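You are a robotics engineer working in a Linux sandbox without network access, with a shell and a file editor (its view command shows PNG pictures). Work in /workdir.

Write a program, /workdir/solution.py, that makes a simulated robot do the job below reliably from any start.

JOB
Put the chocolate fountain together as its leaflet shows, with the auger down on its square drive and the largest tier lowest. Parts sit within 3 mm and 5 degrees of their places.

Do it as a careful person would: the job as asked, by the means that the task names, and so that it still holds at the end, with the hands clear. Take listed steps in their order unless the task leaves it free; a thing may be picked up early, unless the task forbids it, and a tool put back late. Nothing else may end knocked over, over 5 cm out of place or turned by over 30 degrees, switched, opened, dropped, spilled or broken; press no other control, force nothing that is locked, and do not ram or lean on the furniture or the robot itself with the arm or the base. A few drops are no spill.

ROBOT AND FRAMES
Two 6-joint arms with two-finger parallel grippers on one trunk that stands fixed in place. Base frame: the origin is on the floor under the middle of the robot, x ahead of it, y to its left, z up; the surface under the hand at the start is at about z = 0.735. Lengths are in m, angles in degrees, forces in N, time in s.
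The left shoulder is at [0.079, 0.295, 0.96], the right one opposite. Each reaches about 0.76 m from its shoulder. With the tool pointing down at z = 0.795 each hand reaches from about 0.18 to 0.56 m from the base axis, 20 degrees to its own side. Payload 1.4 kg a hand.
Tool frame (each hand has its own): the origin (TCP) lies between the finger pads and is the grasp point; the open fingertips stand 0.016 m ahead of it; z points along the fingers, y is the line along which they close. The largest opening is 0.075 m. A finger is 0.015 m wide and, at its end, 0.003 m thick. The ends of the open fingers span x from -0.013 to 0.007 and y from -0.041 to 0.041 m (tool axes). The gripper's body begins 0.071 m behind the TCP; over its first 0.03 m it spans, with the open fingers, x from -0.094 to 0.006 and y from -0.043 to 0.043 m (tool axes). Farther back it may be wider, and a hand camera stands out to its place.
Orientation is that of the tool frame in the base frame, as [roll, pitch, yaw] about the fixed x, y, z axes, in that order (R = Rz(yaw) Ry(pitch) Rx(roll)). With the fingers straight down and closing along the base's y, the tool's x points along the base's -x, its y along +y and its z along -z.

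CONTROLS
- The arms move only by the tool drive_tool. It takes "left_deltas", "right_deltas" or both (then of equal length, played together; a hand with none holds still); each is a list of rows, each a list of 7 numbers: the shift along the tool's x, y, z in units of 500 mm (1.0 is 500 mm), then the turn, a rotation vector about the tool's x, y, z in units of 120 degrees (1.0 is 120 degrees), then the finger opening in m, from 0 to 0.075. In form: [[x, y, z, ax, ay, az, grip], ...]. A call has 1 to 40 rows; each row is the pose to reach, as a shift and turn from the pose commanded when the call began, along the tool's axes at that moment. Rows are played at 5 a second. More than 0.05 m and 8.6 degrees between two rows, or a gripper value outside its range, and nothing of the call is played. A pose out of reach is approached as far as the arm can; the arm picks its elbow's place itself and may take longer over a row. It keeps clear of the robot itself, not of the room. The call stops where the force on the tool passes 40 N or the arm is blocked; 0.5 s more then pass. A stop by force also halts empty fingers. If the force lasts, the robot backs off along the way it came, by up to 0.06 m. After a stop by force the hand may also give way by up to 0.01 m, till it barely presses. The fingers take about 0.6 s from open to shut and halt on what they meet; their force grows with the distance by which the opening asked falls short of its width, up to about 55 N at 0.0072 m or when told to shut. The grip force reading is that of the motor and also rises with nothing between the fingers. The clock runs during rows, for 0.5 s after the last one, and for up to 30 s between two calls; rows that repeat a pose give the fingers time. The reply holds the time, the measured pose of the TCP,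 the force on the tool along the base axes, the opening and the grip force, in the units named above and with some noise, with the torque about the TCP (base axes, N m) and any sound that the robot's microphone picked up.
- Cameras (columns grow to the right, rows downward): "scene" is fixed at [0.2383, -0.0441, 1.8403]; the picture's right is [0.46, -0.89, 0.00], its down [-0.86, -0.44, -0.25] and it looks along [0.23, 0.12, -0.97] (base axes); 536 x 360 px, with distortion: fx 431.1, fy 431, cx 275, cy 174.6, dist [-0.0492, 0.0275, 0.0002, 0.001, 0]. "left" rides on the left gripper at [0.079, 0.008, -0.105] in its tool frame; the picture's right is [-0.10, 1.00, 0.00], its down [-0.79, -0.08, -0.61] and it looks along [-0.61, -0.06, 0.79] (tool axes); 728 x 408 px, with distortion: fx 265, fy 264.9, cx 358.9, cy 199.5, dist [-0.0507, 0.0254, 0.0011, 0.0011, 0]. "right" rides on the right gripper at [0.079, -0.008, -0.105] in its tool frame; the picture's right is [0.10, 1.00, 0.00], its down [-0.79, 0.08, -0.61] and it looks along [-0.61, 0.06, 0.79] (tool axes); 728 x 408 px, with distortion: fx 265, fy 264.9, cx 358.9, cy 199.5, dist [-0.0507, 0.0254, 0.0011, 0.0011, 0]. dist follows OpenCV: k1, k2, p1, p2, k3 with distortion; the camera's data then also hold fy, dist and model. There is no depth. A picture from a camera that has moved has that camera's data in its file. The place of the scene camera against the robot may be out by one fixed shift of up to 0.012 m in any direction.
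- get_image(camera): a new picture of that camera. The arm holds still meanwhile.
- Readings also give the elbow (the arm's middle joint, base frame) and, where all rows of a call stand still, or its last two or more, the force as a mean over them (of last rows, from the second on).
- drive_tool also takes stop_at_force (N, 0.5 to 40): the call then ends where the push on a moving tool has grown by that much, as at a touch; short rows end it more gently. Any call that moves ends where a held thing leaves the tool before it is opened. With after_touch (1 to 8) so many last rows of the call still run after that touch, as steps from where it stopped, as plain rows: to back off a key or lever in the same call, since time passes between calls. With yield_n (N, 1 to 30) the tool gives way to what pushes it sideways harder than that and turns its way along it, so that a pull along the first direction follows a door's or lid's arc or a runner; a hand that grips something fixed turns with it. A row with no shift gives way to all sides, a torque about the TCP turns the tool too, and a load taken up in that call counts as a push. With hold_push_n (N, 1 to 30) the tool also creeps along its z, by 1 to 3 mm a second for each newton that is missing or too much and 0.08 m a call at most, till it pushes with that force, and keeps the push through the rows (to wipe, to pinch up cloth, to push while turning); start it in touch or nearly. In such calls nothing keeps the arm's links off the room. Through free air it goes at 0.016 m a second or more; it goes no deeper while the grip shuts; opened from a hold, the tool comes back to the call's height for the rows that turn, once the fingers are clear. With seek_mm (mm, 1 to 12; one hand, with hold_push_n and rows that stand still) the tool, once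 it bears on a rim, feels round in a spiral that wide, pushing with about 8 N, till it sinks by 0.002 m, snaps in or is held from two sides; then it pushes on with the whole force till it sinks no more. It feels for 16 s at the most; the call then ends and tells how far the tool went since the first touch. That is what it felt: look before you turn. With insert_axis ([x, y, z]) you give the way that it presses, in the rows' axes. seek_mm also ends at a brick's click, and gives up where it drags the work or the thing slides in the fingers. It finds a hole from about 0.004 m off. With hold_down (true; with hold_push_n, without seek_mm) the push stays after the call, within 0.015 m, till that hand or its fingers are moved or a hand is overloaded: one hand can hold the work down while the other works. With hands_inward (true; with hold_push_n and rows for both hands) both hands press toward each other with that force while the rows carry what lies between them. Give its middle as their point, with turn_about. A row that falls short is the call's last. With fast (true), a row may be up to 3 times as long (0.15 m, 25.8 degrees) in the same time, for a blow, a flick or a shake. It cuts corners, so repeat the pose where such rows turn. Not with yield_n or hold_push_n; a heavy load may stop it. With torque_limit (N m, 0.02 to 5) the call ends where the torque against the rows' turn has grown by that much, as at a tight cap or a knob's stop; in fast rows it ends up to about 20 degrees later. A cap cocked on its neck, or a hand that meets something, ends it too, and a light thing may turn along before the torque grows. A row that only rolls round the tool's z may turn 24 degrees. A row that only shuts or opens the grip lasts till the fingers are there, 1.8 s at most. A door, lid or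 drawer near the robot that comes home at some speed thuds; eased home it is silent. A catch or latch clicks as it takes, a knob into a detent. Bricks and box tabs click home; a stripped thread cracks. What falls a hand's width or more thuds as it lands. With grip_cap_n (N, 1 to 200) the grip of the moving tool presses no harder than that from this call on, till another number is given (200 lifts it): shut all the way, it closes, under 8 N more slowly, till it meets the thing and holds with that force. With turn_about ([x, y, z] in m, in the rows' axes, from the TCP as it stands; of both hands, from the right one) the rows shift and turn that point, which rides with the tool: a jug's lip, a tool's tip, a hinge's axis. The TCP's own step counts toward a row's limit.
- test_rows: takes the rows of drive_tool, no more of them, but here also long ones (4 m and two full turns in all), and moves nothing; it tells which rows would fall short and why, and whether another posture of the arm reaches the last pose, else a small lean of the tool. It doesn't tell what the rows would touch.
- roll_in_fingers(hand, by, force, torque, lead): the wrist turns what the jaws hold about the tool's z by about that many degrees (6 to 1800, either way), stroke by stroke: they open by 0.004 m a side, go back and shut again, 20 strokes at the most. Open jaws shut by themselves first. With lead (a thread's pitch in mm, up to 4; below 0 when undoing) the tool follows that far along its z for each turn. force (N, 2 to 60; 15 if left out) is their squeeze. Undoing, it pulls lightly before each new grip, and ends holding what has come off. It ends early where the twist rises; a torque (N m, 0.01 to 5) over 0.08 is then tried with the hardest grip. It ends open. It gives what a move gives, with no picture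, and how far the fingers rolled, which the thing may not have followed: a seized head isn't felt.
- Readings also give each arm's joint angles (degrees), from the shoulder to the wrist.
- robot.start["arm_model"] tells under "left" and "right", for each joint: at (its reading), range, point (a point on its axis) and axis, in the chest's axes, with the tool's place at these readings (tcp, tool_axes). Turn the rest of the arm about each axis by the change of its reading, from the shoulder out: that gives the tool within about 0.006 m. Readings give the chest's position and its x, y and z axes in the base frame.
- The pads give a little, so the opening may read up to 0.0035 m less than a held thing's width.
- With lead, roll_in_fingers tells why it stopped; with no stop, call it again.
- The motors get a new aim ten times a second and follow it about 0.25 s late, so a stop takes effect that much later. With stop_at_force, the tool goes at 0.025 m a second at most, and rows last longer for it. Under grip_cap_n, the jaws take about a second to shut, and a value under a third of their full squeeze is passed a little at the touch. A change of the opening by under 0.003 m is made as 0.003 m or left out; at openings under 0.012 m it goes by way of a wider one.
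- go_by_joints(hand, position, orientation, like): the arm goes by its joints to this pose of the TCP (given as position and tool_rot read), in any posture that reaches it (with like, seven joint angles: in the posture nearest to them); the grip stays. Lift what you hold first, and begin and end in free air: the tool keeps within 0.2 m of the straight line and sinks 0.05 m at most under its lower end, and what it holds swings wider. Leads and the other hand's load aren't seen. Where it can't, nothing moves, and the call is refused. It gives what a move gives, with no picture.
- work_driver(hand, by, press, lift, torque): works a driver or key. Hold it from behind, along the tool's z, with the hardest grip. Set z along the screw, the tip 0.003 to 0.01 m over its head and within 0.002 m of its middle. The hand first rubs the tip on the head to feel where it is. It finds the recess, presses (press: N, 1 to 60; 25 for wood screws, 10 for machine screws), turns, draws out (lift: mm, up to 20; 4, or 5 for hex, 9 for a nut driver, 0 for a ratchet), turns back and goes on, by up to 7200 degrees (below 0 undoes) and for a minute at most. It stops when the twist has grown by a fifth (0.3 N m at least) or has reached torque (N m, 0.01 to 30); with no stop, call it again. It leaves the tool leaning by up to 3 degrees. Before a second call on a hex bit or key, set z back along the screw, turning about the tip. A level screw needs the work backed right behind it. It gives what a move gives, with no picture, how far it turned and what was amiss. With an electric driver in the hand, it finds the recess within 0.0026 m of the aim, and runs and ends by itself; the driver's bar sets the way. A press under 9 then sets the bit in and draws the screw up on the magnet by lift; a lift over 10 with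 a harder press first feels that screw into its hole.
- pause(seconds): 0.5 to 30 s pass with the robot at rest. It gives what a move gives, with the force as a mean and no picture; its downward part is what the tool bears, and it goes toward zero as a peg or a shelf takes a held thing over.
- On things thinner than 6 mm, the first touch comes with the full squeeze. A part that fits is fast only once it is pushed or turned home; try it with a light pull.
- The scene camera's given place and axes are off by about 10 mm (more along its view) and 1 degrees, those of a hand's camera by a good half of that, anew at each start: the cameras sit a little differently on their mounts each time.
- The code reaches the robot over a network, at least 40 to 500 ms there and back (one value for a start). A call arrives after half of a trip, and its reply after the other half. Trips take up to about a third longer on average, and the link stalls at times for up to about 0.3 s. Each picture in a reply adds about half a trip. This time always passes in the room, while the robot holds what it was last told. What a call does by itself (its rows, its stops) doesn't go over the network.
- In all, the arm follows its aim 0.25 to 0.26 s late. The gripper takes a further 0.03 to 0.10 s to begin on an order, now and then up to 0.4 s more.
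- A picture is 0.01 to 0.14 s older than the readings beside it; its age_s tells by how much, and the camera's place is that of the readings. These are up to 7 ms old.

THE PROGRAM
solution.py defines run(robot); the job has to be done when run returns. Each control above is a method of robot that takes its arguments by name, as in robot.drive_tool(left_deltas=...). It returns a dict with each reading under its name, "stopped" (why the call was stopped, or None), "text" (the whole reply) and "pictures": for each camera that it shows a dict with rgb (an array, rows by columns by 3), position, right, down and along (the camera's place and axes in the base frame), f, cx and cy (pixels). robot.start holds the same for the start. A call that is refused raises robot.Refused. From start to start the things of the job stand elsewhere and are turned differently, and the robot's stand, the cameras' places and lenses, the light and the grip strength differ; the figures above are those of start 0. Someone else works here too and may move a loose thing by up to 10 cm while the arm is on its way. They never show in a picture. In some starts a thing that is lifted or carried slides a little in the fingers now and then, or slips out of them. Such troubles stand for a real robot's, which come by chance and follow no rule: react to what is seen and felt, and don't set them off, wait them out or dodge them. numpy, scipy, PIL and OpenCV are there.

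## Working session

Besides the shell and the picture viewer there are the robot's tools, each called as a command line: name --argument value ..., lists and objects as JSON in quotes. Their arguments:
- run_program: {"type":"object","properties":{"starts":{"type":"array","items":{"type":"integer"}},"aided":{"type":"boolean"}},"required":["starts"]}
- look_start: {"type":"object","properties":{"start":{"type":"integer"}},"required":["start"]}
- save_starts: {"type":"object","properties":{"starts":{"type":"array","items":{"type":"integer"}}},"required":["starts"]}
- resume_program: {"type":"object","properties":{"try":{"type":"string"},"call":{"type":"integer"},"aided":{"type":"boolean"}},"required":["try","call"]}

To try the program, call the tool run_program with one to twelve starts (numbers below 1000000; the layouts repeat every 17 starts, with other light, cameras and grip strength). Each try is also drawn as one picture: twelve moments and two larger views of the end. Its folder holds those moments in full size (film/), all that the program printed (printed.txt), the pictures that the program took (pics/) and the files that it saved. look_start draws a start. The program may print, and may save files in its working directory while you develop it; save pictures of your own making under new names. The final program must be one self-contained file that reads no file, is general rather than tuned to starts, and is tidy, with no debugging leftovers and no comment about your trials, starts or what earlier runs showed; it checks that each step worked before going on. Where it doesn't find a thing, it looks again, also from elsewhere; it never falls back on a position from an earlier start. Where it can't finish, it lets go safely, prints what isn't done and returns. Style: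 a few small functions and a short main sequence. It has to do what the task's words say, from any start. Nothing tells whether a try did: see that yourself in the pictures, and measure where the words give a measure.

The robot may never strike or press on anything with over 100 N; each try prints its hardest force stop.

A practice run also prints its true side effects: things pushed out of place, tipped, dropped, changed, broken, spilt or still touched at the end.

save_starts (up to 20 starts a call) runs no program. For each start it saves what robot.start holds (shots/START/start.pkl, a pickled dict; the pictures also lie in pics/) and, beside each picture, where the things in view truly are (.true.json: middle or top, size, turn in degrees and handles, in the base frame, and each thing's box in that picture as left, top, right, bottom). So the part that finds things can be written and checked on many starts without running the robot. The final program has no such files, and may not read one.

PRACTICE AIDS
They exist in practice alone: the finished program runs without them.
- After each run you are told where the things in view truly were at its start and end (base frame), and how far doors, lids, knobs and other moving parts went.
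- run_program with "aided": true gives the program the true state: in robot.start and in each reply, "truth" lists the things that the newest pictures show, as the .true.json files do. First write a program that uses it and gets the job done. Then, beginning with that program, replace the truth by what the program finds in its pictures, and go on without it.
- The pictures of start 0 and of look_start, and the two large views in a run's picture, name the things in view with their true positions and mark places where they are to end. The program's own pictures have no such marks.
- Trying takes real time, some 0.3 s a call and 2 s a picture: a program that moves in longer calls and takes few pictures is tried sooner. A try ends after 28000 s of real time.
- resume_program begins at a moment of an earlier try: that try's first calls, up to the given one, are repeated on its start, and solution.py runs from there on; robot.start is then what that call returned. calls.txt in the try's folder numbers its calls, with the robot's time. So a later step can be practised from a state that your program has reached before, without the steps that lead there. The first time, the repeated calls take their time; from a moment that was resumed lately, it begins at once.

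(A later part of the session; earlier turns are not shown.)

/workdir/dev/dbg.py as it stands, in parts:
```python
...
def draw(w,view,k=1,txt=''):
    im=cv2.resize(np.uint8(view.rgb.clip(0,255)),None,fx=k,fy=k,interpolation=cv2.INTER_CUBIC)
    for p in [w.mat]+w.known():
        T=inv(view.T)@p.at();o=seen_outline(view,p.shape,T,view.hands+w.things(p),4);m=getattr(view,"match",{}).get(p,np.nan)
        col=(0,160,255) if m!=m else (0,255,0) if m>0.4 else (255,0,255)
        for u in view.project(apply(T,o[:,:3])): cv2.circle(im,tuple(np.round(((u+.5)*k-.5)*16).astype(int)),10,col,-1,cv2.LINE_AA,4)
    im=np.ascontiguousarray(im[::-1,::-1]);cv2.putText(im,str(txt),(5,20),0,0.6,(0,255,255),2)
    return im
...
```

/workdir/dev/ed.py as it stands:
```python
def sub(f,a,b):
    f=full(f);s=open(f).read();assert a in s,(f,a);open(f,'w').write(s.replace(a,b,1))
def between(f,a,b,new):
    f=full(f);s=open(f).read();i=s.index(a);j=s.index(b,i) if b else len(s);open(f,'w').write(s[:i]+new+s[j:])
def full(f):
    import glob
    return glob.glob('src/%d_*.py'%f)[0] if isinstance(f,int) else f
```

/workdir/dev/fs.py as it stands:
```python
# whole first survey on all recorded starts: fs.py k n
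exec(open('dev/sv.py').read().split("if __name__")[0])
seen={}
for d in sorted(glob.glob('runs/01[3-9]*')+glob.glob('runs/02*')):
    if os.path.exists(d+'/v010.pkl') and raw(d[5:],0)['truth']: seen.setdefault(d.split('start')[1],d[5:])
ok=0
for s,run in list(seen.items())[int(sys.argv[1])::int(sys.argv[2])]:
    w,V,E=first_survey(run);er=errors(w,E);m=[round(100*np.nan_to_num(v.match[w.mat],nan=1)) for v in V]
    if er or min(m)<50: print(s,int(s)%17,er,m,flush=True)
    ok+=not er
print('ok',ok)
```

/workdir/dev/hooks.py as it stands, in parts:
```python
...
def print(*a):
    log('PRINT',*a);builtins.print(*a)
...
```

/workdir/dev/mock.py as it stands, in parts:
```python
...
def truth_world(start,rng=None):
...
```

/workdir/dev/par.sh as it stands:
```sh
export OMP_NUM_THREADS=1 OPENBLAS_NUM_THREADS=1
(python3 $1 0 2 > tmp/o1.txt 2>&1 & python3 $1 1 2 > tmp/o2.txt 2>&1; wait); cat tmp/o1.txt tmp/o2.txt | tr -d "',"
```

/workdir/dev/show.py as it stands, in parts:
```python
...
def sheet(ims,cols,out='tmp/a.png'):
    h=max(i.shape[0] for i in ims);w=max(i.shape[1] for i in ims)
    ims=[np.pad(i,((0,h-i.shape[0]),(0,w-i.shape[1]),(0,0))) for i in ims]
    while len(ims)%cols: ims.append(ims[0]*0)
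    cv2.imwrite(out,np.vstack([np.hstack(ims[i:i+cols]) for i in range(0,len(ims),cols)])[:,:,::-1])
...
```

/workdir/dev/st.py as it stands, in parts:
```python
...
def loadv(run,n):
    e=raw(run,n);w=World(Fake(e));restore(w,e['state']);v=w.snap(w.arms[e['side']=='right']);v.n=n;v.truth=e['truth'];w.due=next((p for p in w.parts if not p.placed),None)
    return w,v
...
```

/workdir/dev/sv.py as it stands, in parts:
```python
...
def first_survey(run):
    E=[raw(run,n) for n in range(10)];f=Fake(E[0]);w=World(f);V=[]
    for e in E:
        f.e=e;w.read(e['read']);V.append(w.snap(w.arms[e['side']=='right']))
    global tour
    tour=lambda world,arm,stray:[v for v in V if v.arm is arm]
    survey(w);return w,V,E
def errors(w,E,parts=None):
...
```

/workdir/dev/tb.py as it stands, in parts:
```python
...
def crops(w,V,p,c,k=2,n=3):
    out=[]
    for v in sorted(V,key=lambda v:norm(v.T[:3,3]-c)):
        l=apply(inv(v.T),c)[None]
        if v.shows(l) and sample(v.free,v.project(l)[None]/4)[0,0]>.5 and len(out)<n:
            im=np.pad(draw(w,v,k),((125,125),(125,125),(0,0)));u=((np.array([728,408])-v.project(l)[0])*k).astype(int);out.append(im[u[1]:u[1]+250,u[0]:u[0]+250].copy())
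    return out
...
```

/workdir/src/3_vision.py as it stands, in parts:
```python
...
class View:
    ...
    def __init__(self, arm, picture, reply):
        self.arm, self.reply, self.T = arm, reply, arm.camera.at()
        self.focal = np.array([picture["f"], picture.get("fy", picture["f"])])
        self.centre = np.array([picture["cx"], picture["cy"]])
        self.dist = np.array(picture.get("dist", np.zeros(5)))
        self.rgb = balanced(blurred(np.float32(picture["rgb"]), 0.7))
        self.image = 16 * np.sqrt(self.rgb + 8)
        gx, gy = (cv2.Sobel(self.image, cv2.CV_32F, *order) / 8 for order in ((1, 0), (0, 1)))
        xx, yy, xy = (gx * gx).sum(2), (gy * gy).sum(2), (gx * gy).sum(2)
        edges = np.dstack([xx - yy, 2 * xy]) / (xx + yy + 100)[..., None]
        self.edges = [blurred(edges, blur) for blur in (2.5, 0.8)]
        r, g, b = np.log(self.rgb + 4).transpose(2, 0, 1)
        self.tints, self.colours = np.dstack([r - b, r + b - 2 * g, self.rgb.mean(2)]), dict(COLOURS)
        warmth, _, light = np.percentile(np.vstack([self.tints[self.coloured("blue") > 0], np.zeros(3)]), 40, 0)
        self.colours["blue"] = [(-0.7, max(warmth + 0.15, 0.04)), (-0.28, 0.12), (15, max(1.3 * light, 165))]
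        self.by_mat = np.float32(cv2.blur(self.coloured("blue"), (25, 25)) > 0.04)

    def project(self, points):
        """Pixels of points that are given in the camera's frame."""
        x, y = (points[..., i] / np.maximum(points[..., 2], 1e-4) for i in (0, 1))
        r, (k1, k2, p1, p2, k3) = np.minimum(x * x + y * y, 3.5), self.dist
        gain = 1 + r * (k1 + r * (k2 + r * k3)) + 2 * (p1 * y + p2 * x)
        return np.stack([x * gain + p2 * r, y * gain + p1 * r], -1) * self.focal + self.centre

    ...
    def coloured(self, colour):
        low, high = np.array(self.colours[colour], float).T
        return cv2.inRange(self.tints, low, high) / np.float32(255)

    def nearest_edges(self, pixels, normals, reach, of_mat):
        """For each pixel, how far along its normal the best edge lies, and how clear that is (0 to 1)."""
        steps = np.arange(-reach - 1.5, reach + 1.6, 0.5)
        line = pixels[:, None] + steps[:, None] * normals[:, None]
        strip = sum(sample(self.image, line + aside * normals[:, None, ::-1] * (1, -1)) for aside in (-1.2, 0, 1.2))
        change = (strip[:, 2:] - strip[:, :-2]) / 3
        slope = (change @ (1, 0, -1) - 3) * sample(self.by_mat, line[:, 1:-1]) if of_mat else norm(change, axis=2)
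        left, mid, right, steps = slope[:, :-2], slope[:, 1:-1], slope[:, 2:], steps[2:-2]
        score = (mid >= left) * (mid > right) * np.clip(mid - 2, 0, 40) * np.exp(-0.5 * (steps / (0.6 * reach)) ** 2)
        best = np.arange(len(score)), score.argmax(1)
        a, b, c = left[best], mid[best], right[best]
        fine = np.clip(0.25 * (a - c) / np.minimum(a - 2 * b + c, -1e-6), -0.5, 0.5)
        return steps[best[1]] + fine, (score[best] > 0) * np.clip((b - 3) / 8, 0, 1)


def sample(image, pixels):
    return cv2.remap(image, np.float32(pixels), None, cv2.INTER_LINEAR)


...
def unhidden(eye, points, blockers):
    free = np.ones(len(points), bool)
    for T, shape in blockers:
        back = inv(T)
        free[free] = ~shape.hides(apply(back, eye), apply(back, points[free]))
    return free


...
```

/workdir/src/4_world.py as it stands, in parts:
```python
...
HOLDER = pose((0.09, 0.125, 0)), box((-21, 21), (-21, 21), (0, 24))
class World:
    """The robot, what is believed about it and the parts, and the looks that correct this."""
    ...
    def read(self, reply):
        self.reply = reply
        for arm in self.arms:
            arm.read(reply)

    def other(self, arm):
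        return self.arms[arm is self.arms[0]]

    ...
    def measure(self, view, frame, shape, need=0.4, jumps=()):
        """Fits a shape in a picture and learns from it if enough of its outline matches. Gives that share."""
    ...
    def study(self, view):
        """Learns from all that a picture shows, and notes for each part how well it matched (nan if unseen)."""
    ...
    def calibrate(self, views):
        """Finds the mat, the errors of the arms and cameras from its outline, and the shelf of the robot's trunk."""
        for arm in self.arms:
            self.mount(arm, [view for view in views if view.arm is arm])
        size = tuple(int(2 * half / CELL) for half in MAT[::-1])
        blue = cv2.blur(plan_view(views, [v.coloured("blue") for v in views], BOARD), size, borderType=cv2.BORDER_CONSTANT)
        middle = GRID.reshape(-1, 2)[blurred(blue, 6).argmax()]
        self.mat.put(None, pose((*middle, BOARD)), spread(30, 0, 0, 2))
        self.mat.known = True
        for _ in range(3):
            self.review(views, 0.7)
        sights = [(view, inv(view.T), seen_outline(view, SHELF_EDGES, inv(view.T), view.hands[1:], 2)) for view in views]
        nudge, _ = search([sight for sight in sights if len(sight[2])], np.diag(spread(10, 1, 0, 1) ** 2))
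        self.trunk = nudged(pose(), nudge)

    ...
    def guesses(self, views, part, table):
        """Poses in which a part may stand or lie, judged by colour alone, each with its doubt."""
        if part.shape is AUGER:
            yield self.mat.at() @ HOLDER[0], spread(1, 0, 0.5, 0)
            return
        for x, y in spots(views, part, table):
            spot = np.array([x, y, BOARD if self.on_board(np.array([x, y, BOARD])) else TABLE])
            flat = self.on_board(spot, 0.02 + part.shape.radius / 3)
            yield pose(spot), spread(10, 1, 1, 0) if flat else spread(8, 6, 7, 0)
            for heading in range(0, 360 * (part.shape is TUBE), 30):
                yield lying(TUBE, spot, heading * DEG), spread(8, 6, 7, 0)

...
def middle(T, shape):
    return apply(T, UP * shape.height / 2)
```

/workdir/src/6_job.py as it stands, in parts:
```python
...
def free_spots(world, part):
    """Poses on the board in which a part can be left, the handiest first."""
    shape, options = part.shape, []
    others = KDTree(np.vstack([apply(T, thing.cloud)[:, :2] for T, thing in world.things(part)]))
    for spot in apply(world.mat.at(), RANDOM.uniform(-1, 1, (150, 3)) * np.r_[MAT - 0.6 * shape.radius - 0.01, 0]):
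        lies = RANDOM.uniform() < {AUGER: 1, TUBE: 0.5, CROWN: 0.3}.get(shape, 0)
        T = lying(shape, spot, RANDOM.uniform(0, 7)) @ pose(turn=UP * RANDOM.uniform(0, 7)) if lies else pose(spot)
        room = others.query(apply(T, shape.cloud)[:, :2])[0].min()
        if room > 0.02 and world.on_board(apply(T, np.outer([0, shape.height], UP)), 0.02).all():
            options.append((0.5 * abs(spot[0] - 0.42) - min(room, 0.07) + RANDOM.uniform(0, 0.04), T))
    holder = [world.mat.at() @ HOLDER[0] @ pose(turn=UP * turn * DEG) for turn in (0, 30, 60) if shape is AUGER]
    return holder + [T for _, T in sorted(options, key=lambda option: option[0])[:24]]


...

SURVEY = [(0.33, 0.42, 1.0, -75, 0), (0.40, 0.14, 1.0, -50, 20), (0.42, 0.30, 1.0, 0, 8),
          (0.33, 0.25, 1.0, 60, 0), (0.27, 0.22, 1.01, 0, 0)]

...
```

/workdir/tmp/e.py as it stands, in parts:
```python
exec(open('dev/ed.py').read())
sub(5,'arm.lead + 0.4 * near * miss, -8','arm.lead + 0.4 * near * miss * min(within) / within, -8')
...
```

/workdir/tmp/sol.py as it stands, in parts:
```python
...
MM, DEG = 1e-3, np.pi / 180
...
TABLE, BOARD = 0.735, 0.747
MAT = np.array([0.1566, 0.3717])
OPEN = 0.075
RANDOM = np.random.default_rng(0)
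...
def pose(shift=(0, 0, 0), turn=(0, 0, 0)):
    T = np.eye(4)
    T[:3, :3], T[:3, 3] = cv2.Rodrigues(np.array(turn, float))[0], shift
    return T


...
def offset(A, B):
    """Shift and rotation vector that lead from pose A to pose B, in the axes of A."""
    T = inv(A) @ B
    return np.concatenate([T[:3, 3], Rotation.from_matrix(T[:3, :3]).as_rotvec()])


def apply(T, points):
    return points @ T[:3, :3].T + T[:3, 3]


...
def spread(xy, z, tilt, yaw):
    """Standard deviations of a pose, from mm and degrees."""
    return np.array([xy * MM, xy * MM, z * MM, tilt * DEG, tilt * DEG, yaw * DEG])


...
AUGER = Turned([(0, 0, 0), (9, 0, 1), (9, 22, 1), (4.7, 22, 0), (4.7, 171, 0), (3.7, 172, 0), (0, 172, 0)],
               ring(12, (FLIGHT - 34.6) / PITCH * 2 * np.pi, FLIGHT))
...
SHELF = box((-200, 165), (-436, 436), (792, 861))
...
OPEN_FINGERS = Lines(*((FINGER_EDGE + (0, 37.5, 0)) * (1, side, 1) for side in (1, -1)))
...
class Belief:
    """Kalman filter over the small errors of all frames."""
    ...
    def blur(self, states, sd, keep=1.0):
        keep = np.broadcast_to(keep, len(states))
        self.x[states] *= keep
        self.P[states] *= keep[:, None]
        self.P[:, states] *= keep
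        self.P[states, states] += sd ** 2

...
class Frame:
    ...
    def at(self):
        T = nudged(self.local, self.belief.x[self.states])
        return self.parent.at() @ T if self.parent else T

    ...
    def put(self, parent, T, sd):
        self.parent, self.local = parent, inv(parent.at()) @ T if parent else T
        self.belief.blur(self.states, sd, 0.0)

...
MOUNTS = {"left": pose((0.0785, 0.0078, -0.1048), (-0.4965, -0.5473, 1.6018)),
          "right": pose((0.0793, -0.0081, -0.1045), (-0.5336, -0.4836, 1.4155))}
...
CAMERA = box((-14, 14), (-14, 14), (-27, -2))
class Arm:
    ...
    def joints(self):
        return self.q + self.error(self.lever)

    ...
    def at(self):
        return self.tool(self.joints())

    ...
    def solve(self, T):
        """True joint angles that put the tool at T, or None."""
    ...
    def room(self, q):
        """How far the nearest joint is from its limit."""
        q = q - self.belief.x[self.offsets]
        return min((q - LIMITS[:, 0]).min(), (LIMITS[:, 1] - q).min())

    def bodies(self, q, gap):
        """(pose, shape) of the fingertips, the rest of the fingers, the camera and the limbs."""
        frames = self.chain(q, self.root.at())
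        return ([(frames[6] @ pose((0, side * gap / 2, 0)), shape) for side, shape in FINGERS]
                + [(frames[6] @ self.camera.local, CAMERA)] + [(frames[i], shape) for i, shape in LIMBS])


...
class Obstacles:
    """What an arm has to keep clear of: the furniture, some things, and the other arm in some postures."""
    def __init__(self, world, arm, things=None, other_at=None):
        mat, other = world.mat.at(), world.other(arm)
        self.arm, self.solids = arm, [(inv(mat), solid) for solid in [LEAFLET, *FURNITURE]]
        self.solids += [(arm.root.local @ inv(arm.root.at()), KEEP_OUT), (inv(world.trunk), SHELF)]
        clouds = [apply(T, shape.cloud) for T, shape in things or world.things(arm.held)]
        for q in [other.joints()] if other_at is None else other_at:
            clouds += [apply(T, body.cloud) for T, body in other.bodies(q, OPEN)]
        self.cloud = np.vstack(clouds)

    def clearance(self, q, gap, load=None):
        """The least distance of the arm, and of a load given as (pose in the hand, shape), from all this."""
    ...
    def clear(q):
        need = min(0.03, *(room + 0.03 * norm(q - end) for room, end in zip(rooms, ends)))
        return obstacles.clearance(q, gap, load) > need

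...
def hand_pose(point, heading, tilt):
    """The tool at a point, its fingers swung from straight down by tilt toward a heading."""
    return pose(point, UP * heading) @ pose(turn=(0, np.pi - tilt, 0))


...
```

View /workdir/tmp/a.png

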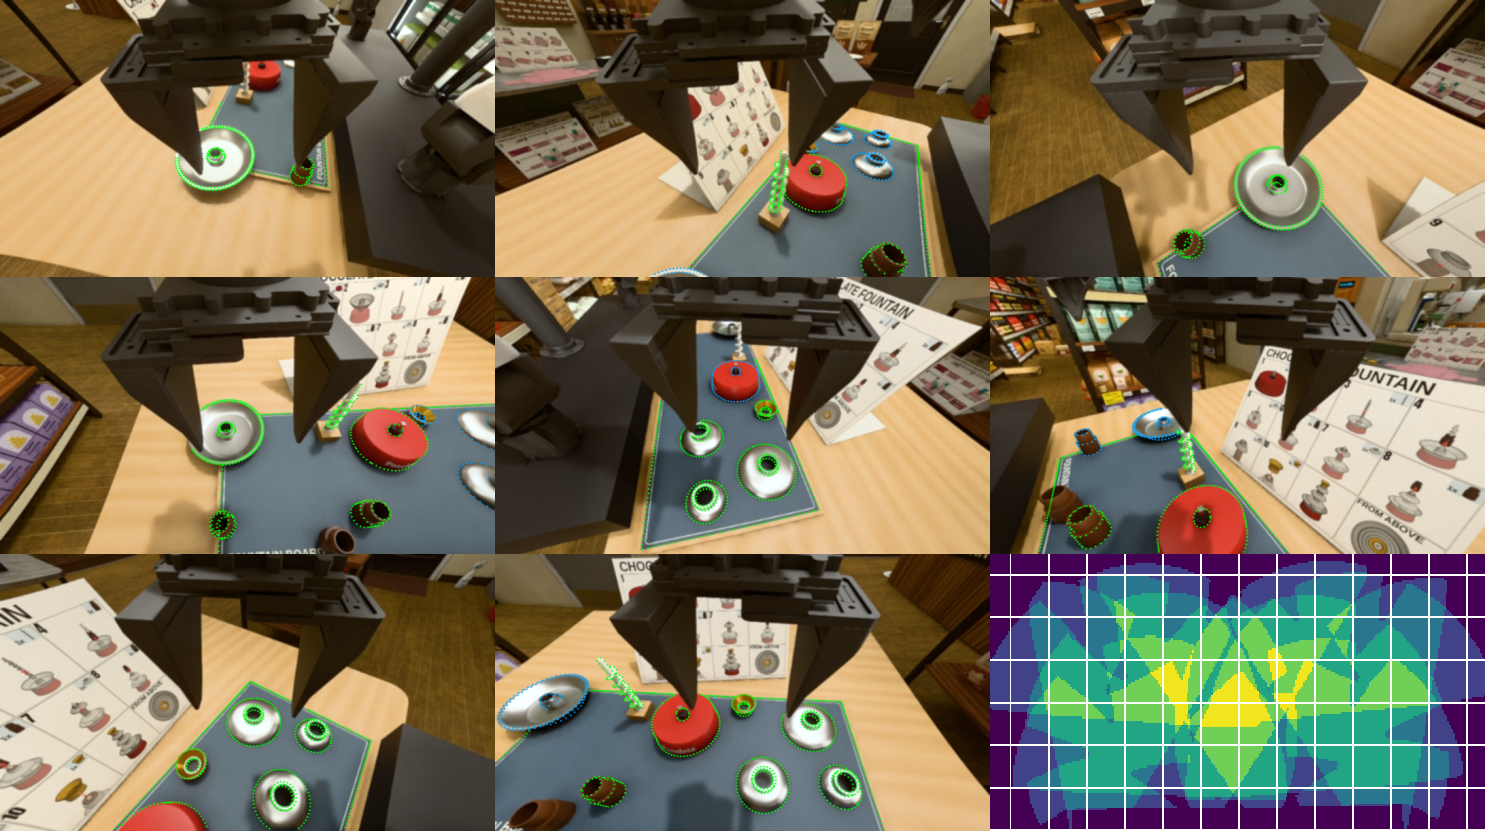

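```bash
cd /workdir && export OMP_NUM_THREADS=1 OPENBLAS_NUM_THREADS=1 && cat > tmp/t.py <<'E'
exec(open('dev/tb.py').read().split("if __name__=='__main__':")[0])
w0,v=loadv('019_start111',0);r,w=truth_world(9);a=w.arms[0]
x,y=np.mgrid[0.18:0.65:0.01,-0.54:0.541:0.01];P=np.dstack([x,y,0*x+BOARD+0.03]).reshape(-1,3)
def cov(p,sign=1):
    a=w.arms[sign<0];T=hand_pose((p[0],p[1]*sign,p[2]),p[3]*sign*DEG,p[4]*DEG);q=a.solve(T)
    if q is None or a.room(q)<12*DEG or Obstacles(w,a,other_at=[]).clearance(q,OPEN)<0.055: return None
    C=T@a.camera.local;l=apply(inv(C),P);px=v.project(l)
    return ((px>25).all(1)&(px<(703,383)).all(1)&unhidden(C[:3,3],P,[(pose(),SHELF)]+[b for b in a.bodies(q,OPEN) if b[1] is not CAMERA])&(norm(l,axis=1)<0.48)).reshape(x.shape)*1.
def both(p):
    l=cov(p);return None if l is None else l+l[:,::-1]
W=1+2*(x<0.3)*(abs(y)<0.4)
def loss(C): return (W*0.3**sum(C)).mean()
S=[np.array(s,float) for s in SURVEY];S0=[s.copy() for s in S];C=[both(s) for s in S];print(loss(C),np.bincount(np.int32(sum(C)).ravel()))
sd=np.array([.03,.04,.01,12,6])
for it in range(2500):
    i=it%5;p=S[i]+RANDOM.normal(size=5)*sd*0.5
    if p[2]<1.0 or p[1]<0.12 or abs((p-S0[i])/sd).max()>2.2: continue
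    c=both(p)
    if c is not None and loss(C[:i]+[c]+C[i+1:])<loss(C): S[i],C[i]=p,c
print(loss(C),np.bincount(np.int32(sum(C)).ravel()));print(np.array(S))
for row in np.int32(sum(C))[::-3]: print(''.join(map(str,row[:55])))
E
python3 tmp/t.py
```

```text
Traceback (most recent call last):
  File "/workdir/tmp/t.py", line 13, in <module>
    S=[np.array(s,float) for s in SURVEY];S0=[s.copy() for s in S];C=[both(s) for s in S];print(loss(C),np.bincount(np.int32(sum(C)).ravel()))
                                                                                                ~~~~^^^
  File "/workdir/tmp/t.py", line 12, in loss
    def loss(C): return (W*0.3**sum(C)).mean()
                                ~~~^^^
TypeError: unsupported operand type(s) for +: 'int' and 'NoneType'
```

```bash
cd /workdir && export OMP_NUM_THREADS=1 OPENBLAS_NUM_THREADS=1 && sed -i 's/^S=\[np.array/for p in SURVEY: q=a.solve(hand_pose(p[:3],p[3]*DEG,p[4]*DEG));print(a.room(q)\/DEG,why(w,a,q))\nw.auger.known=False\nS=[np.array/; s/<0.055/<0.04/; s/<12\*DEG/<9*DEG/' tmp/t.py && python3 tmp/t.py
```

```text
7.9252329983557885 77:upper/keepout
23.883880155979824 68:upper/keepout
10.605318773489119 63:upper/keepout
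7.91686649036328 76:upper/keepout
5.813254762989674 79:upper/keepoutTraceback (most recent call last):
  File "/workdir/tmp/t.py", line 15, in <module>
    S=[np.array(s,float) for s in SURVEY];S0=[s.copy() for s in S];C=[both(s) for s in S];print(loss(C),np.bincount(np.int32(sum(C)).ravel()))
                                                                                                ~~~~^^^
  File "/workdir/tmp/t.py", line 12, in loss
    def loss(C): return (W*0.3**sum(C)).mean()
                                ~~~^^^
TypeError: unsupported operand type(s) for +: 'int' and 'NoneType'
```

```bash
cd /workdir && export OMP_NUM_THREADS=1 OPENBLAS_NUM_THREADS=1 && sed -i 's/<9\*DEG/<5.5*DEG/; s/<0.04/<0.06/' tmp/t.py && python3 tmp/t.py | tail -23
```

```text
0.1639040308413039 [ 135  720 1313 2020  805   80   50]
0.08275339839937536 [   6  524 1365 2482  684   62]
[[  0.34   0.39   1.   -51.46  -3.22]
 [  0.38   0.12   1.   -38.11   8.46]
 [  0.44   0.27   1.    25.09  11.1 ]
 [  0.34   0.28   1.01  84.11 -12.88]
 [  0.22   0.22   1.01   5.57   2.86]]
0111111112222222221112333333333333333333332211111121100
1111111112222223444333333333333333333333333211111222244
1112222111122233334333333333343333333333333211122344444
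2222222222222222333223333344444444333333332222333344444
2222222222222222222222234444444444443333322233333333322
2223332222222222211133333334444444444433323332222222222
2233333333333333222223444444445555554444222212222222222
2333333333333333333334444444333334444444432111122233222
2223333333444444333222333333333333334454443222223333344
2222233444433333333222233333333333333422333223333344444
2211122333333333333333333333333322222322222333334444444
1112222223333333333333333333333222222222222222444444444
1222222222233333333333333333333333332333333333333444444
1111111111111222222233333333333333332333333333333333444
1111111111111113333333333333333333322233334333333333332
1111111111122222233333333333333333322223333333333332222
```

```bash
cd /workdir && export OMP_NUM_THREADS=1 OPENBLAS_NUM_THREADS=1 && python3 - <<'E'
exec(open('dev/ed.py').read())
sub(6,'''SURVEY = [(0.33, 0.42, 1.0, -75, 0), (0.40, 0.14, 1.0, -50, 20), (0.42, 0.30, 1.0, 0, 8),
          (0.33, 0.25, 1.0, 60, 0), (0.27, 0.22, 1.01, 0, 0)]''','''SURVEY = [(0.34, 0.39, 1.0, -55, -2), (0.38, 0.12, 1.0, -40, 10), (0.43, 0.27, 1.0, 25, 10),
          (0.34, 0.28, 1.01, 82, -10), (0.225, 0.22, 1.01, 5, 3)]''')
sub(3,'''        self.by_mat = np.float32(cv2.blur(self.coloured("blue"), (25, 25)) > 0.04)
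''','''        self.mat_gain = np.float32((cv2.blur(self.coloured("blue"), (25, 25)) > 0.04) * max(1.45 + 3 * warmth, 1))
''')
sub(3,'(change @ (1, 0, -1) - 3) * sample(self.by_mat, line[:, 1:-1]) if','change @ (1, 0, -1) * sample(self.mat_gain, line[:, 1:-1]) - 3 if')
sub(6,'''RANDOM.uniform(-1, 1, (150, 3)) * np.r_[MAT - 0.6 * shape.radius - 0.01, 0]):''','''RANDOM.uniform(-1, 1, (int(8000 * shape.radius) + 50, 3)) * np.r_[MAT - 0.6 * shape.radius - 0.01, 0]):''')
E
cat > tmp/t.py <<'E'
exec(open('dev/tb.py').read().split("if __name__=='__main__':")[0])
r,w=truth_world(9)
for a in w.arms:
  for p in SURVEY: q=a.solve(hand_pose((p[0],p[1]*a.sign,p[2]),p[3]*a.sign*DEG,p[4]*DEG));print(round(a.room(q)/DEG),why(w,a,q),end='; ')
for run in ('019_start102','018_start85','019_start101','019_start105'):
    w,V,E=first_survey(run);print(errors(w,E),[round(100*np.nan_to_num(v.match[w.mat])) for v in V])
for run,ns in (('019_start101',(14,16,21,29,34)),('019_start105',(54,56,70,72,75))):
    for n in ns: w,v=loadv(run,n);w.study(v);print('%.2f'%v.match[w.mat],end=' ')
E
python3 tmp/t.py
```

```text
7 73:upper/keepout; 13 63:upper/keepout; 11 62:upper/keepout; 5 75:upper/keepout; 7 70:upper/keepout; 7 73:upper/keepout; 13 24:body/o-fore1; 11 62:upper/keepout; 5 75:upper/keepout; 7 70:upper/keepout; ['auger MISSING'] [86, 88, 84, 90, 80, 86, 87, 80, 94, 88]
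['large tier d1 t5/0'] [84, 90, 72, 88, 91, 86, 88, 84, 94, 86]
[] [100, 84, 83, 100, 93, 94, 94, 86, 95, 98]
[] [99, 91, 95, 95, 79, 100, 99, 95, 98, 91]
0.28 0.23 0.58 0.87 0.85 0.73 0.00 0.87 0.74 0.96 
```

```bash
cd /workdir && export OMP_NUM_THREADS=1 OPENBLAS_NUM_THREADS=1 && cat > tmp/t.py <<'E'
exec(open('dev/tb.py').read().split("if __name__=='__main__':")[0])
_j=World.judge
def j(s,V,p,*a):
    r=_j(s,V,p,*a)
    if p.shape is AUGER: print('auger %.2f'%r[0])
    return r
World.judge=j
_r=World.review
def review(s,V,*a):
    k=s.auger.known;_r(s,V,*a)
    if k: print([round(100*v.match[s.auger]) for v in V if v.match[s.auger]>=0])
World.review=review
w,V,E=first_survey('019_start102');w.auger.known=True;w.auger.put(None,w.mat.at()@HOLDER[0],np.zeros(6));ims=crops(w,V,w.auger,middle(w.auger.at(),AUGER),n=4)
print(w.mat.at()[:3,3],offset(pose(),w.mat.at())[5]/DEG,[t for t in E[1]['truth'] if 'board' in t['name'] or 'auger' in t['name']])
for run,n in(('019_start105',56),('019_start101',14)):
    w,v=loadv(run,n);w.study(v);ims.append(draw(w,v))
sheet([np.hstack(ims[:4]),*ims[4:]][::-1],2)
E
python3 tmp/t.py
```

```text
auger 0.05
auger 0.10
auger 0.15
[0.47 0.09 0.75] -0.5441096897337938 [{'name': 'auger', 'centre': [0.562, 0.205, 0.833], 'size': [0.024, 0.024, 0.172], 'yaw': -91.0, 'tilt': 0, 'foot_top_z': [0.747, 0.919]}, {'name': 'fountain board', 'centre': [0.47, 0.082, 0.753], 'size': [0.76, 0.33, 0.036], 'yaw': -91.0, 'tilt': 0, 'foot_top_z': [0.735, 0.771]}]
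```

View /workdir/tmp/a.png

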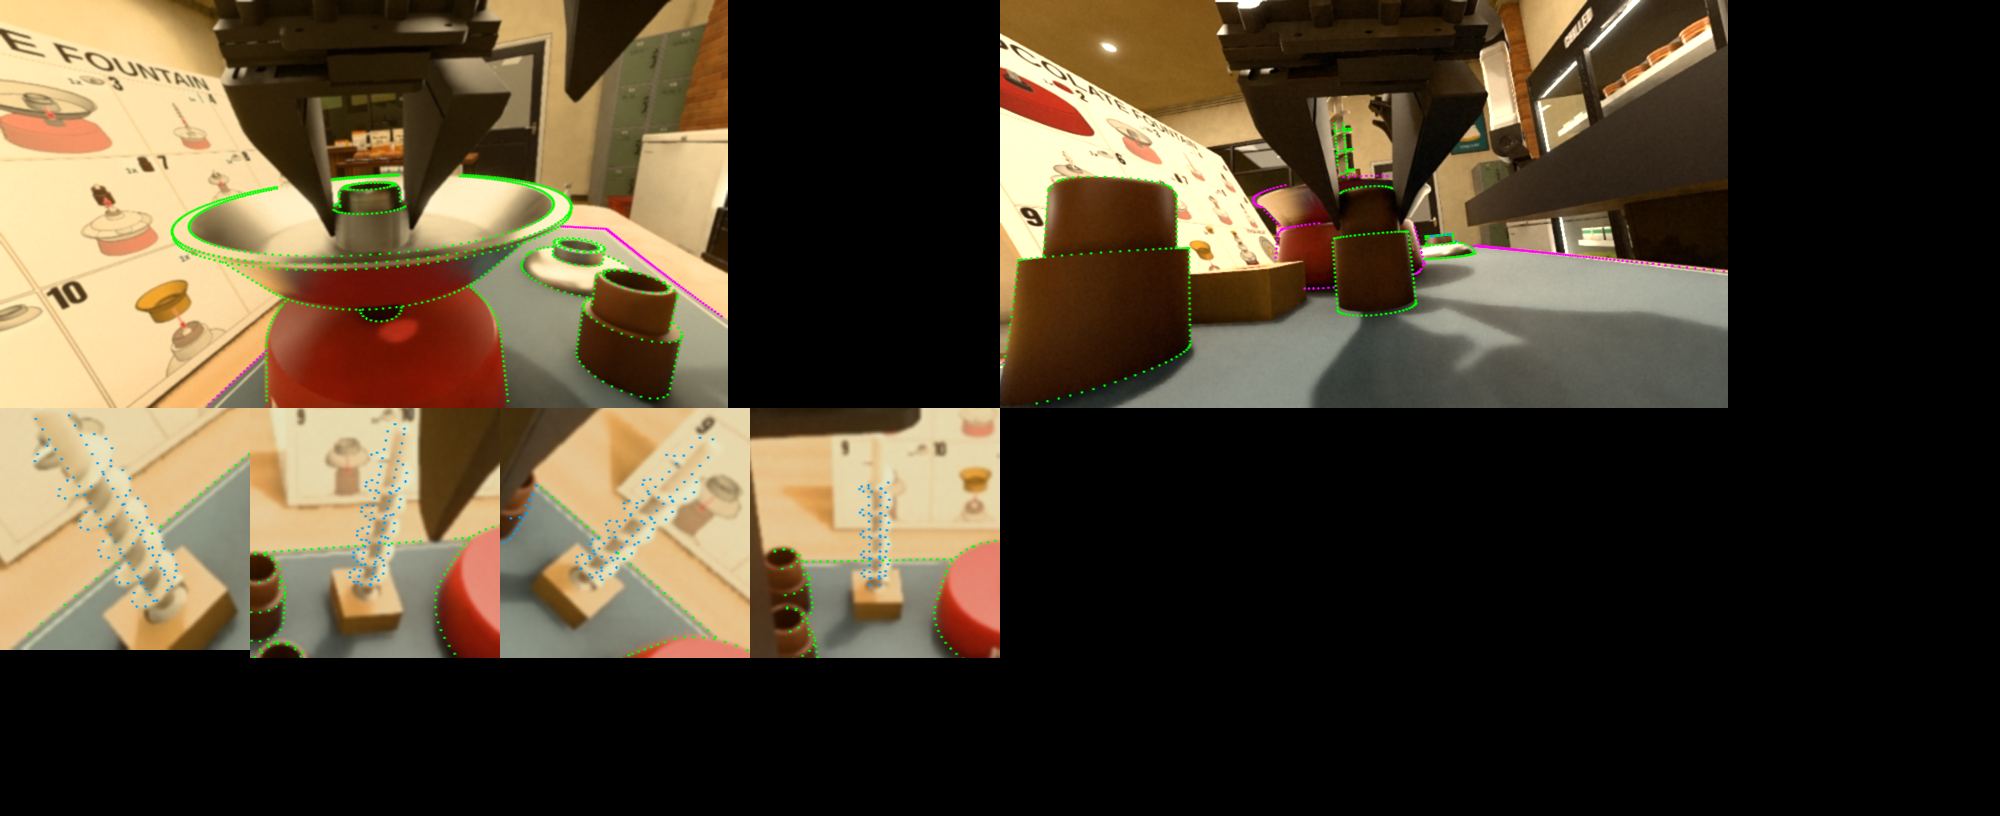

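```bash
cd /workdir && export OMP_NUM_THREADS=1 OPENBLAS_NUM_THREADS=1 && python3 - <<'E'
exec(open('dev/ed.py').read())
sub(4,'self.review(views, 0.7)','self.review(views, 0.8)')
sub(4,'yield self.mat.at() @ HOLDER[0], spread(1, 0, 0.5, 0)','yield self.mat.at() @ HOLDER[0], spread(2, 0.5, 0.7, 0)')
sub(5,'''        for q in [other.joints()] if other_at''','''        if not world.auger.known:
            clouds.append(apply(mat @ HOLDER[0], AUGER.cloud))
        for q in [other.joints()] if other_at''')
s=open('dev/fs.py').read()
s=s.replace("ok=0\n","""ok=0;J=[];AS=[]
_j=World.judge
def j(s,V,p,*a):
    r=_j(s,V,p,*a)
    if p.shape is AUGER: J.append(round(100*r[0]))
    return r
World.judge=j
""").replace("    ok+=not er\n","    ok+=not er;AS.append('%s:%d/%d'%(s,J[0],100*np.nanmax([0]+[v.match[w.auger] for v in V])));J.clear()\n").replace("print('ok',ok)","print('ok',ok,*AS)")
open('dev/fs.py','w').write(s)
E
for d in runs/01[349]*; do echo -n "${d##*start}:"; sed -n '/PICK auger/,/CARRY/p' $d/log.txt | grep -o 'auge:[0-9]*' | head -2 | cut -d: -f2 | tr '\n' '/'; echo -n ' '; done; echo; timeout 560 bash dev/par.sh dev/fs.py
```

```text
36:64/65/ 37:62/66/ 39:56/62/ 40:74/73/ 41:69/71/ 44:69/69/ 48:66/66/ 50:67/74/ 36:61/67/ 50:72/75/ 51:69/67/ 52:69/76/ 55:72/76/ 59:78/76/ 60:63/69/ 62:67/68/ 63:63/70/ 64:73/73/ 66:62/68/ 67:54/59/ 100:78/76/ 101:42/50/ 102: 103:65/66/ 104:65/67/ 105:68/69/ 106:61/68/ 107:50/63/ 108:75/65/ 109:66/66/ 110:65/67/ 111:63/66/ 
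60 9 [upper tube MISSING] [100 95 94 92 78 98 85 95 99 92]
80 12 [upper tube MISSING] [89 92 86 91 95 96 94 86 92 90]
85 0 [large tier d1 t5/0] [88 90 76 93 94 86 88 84 93 88]
111 9 [upper tube MISSING] [100 88 90 85 83 97 89 94 97 92]
ok 19 36:39/79 39:46/83 41:36/83 48:31/84 51:39/79 55:45/91 60:52/80 63:42/81 66:41/73 68:36/80 70:40/84 75:34/80 80:39/84 85:35/71 87:36/79 91:40/76 96:37/86 101:40/71 103:37/83 105:32/92 107:45/78 109:35/82 111:56/76
59 8 [large tier d2 t8/3] [94 97 92 93 98 94 86 84 96 89]
102 0 [auger MISSING] [76 84 83 76 90 85 87 81 94 88]
ok 20 37:32/84 40:40/79 44:43/79 50:40/80 52:48/91 59:35/81 62:40/86 64:44/88 67:43/77 69:46/84 74:35/75 77:46/76 83:45/77 86:41/79 90:45/83 93:38/73 100:45/81 102:13/0 104:36/86 106:36/86 108:45/78 110:40/81
```

```bash
cd /workdir && export OMP_NUM_THREADS=1 OPENBLAS_NUM_THREADS=1 && cat > tmp/t.py <<'E'
exec(open('dev/tb.py').read().split("if __name__=='__main__':")[0])
_s=World.study;O=[]
def st(s,v):
    r=_s(s,v);O.append(s.mat.at()[:2,3]/MM)
    if len(O)==10: print(np.array(O).T.round().astype(int).tolist(),*[(a.root.at()[:3,3]/MM).round() for a in s.arms]);O.clear()
    return r
World.study=st
for r in ('019_start102','019_start103'):
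  w,V,E=first_survey(r)
  print([(offset(MOUNTS[a.side],inv(a.at())@a.camera.at())/([MM]*3+[DEG]*3)).round(1) for a in w.arms],[round(w.measure(v,v.arm,OPEN_FINGERS,2)*100) for v in V],[(w.belief.x[a.offsets]/DEG).round(1) for a in w.arms],[(w.belief.x[a.sag]/DEG).round(1) for a in w.arms])
E
python3 tmp/t.py
```

```text
[[455, 456, 456, 455, 455, 460, 462, 465, 465, 466], [80, 81, 82, 82, 82, 86, 88, 87, 86, 86]] [ 68. 302. 966.] [  50. -301.  961.]
[[465, 464, 466, 465, 466, 466, 466, 467, 466, 467], [85, 86, 87, 87, 86, 87, 87, 87, 87, 87]] [ 69. 302. 964.] [  49. -301.  961.]
[[466, 466, 467, 466, 467, 467, 467, 467, 467, 467], [86, 87, 87, 87, 87, 87, 87, 87, 87, 87]] [ 69. 301. 963.] [  49. -300.  962.]
[[467, 467, 467, 467, 467, 467, 467, 467, 467, 467], [87, 87, 87, 87, 87, 87, 87, 87, 87, 87]] [ 69. 301. 961.] [  49. -300.  962.]
[[467, 466, 467, 466, 466, 467, 467, 467, 467, 467], [96, 94, 93, 93, 93, 91, 91, 91, 90, 90]] [ 60. 297. 956.] [  50. -298.  959.]
[[471, 469, 469, 469, 469, 470, 470, 470, 470, 470], [94, 94, 93, 93, 93, 91, 91, 91, 90, 90]] [ 58. 300. 951.] [  49. -295.  957.]
[[469, 469, 470, 470, 470, 470, 470, 470, 470, 470], [96, 94, 94, 93, 93, 92, 92, 91, 91, 91]] [ 55. 299. 949.] [  50. -294.  956.]
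[array([ 2.5, -0.1,  2. ,  0. ,  0.4, -0.5]), array([-3.7, -1.2, -1.7, -0.5,  0.2, -0.4])] [80, 99, 100, 98, 94, 87, 97, 100, 97, 99] [array([-0.7, -1.8, -1.1,  0.8, -2.4, -2.4]), array([ 0.3, -0.5, -0.3, -3.1, -0. , -3.9])] [array([ 0. , -0.6, -0.8,  2.5,  2.7, -0. ,  0. ,  0.9, -0.5,  0.4,  0.3, -0. ]), array([ 0. ,  0.5, -0.1,  1.5,  1.4, -0. ,  0. ,  0.9, -0.1,  0.2,  0.2, -0. ])]
[[372, 368, 368, 368, 370, 372, 369, 369, 369, 369], [1, 1, 1, 1, 1, 4, 5, 5, 5, 5]] [ 58. 302. 956.] [  62. -303.  960.]
[[369, 368, 368, 368, 369, 369, 369, 369, 369, 369], [4, 4, 5, 4, 5, 5, 5, 5, 5, 4]] [ 58. 302. 955.] [  63. -303.  960.]
[[369, 368, 369, 368, 369, 369, 369, 369, 369, 369], [4, 5, 5, 4, 5, 5, 5, 5, 5, 4]] [ 58. 302. 955.] [  63. -303.  960.]
[[369, 369, 369, 369, 369, 369, 369, 369, 369, 369], [4, 5, 5, 4, 5, 5, 5, 5, 5, 4]] [ 58. 302. 955.] [  63. -303.  960.]
[[369, 369, 369, 369, 369, 369, 369, 369, 369, 369], [4, 5, 5, 5, 5, 5, 5, 5, 5, 5]] [ 58. 303. 955.] [  63. -302.  958.]
[[369, 369, 369, 369, 369, 369, 369, 369, 369, 369], [5, 5, 5, 5, 5, 5, 5, 5, 5, 5]] [ 58. 303. 955.] [  64. -301.  957.]
[array([ 0.1,  3.5, -2.9,  0. ,  0.3, -0.5]), array([-1.2,  2.2,  1.7,  0.1,  0.3,  0.3])] [98, 99, 98, 100, 97, 95, 98, 100, 99, 100] [array([ 0.1, -0.1, -0.1,  0.2, -1.2,  0.6]), array([-0.5,  0.1,  0. ,  2.5, -1.7,  1. ])] [array([ 0. ,  1.1,  0.3,  0.1,  1.7, -0. ,  0. ,  0.9, -0. ,  0.1,  0.2, -0. ]), array([ 0. ,  1. ,  0.3,  0.6,  1.2,  0. ,  0. ,  0.9, -0. ,  0.2,  0.2,  0. ])]
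```

```bash
cd /workdir && export OMP_NUM_THREADS=1 OPENBLAS_NUM_THREADS=1 && cat > tmp/t.py <<'E'
exec(open('dev/tb.py').read().split("if __name__=='__main__':")[0])
_l=Belief.learn;_m=World.measure;ims=[];N=[0]
def learn(s,a,b,*r):
    x,P=s.x.copy(),s.P.copy();_l(s,a,b,*r);d=s.x-x;N[0]=d@np.linalg.pinv(P,1e-9)@d
def m(s,v,f,sh,*a,**k):
    N[0]=0;r=_m(s,v,f,sh,*a,**k)
    if N[0]>12:
        print(getattr(f,'name','fingers'),v.arm.side,'chi %.0f share %.2f'%(N[0],r),(f.at()[:3,3]/MM).round(),np.sqrt(np.diag(s.belief.P)[f.states[2]])*1000 if hasattr(f,'name') else '')
        if f in s.parts and len(ims)<6: ims.extend(cv2.resize(c,None,fx=2,fy=2) for c in crops(s,[v],f,middle(f.at(),f.shape),k=1.5 if f is s.basin else 3))
    return r
Belief.learn=learn;World.measure=m
w,V,E=first_survey('019_start102');sheet(ims,3)
E
python3 tmp/t.py
```

```text
Traceback (most recent call last):
  File "/workdir/tmp/t.py", line 12, in <module>
    w,V,E=first_survey('019_start102');sheet(ims,3)
                                       ~~~~~^^^^^^^
  File "/workdir/dev/show.py", line 3, in sheet
    h=max(i.shape[0] for i in ims);w=max(i.shape[1] for i in ims)
ValueError: max() iterable argument is empty
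```

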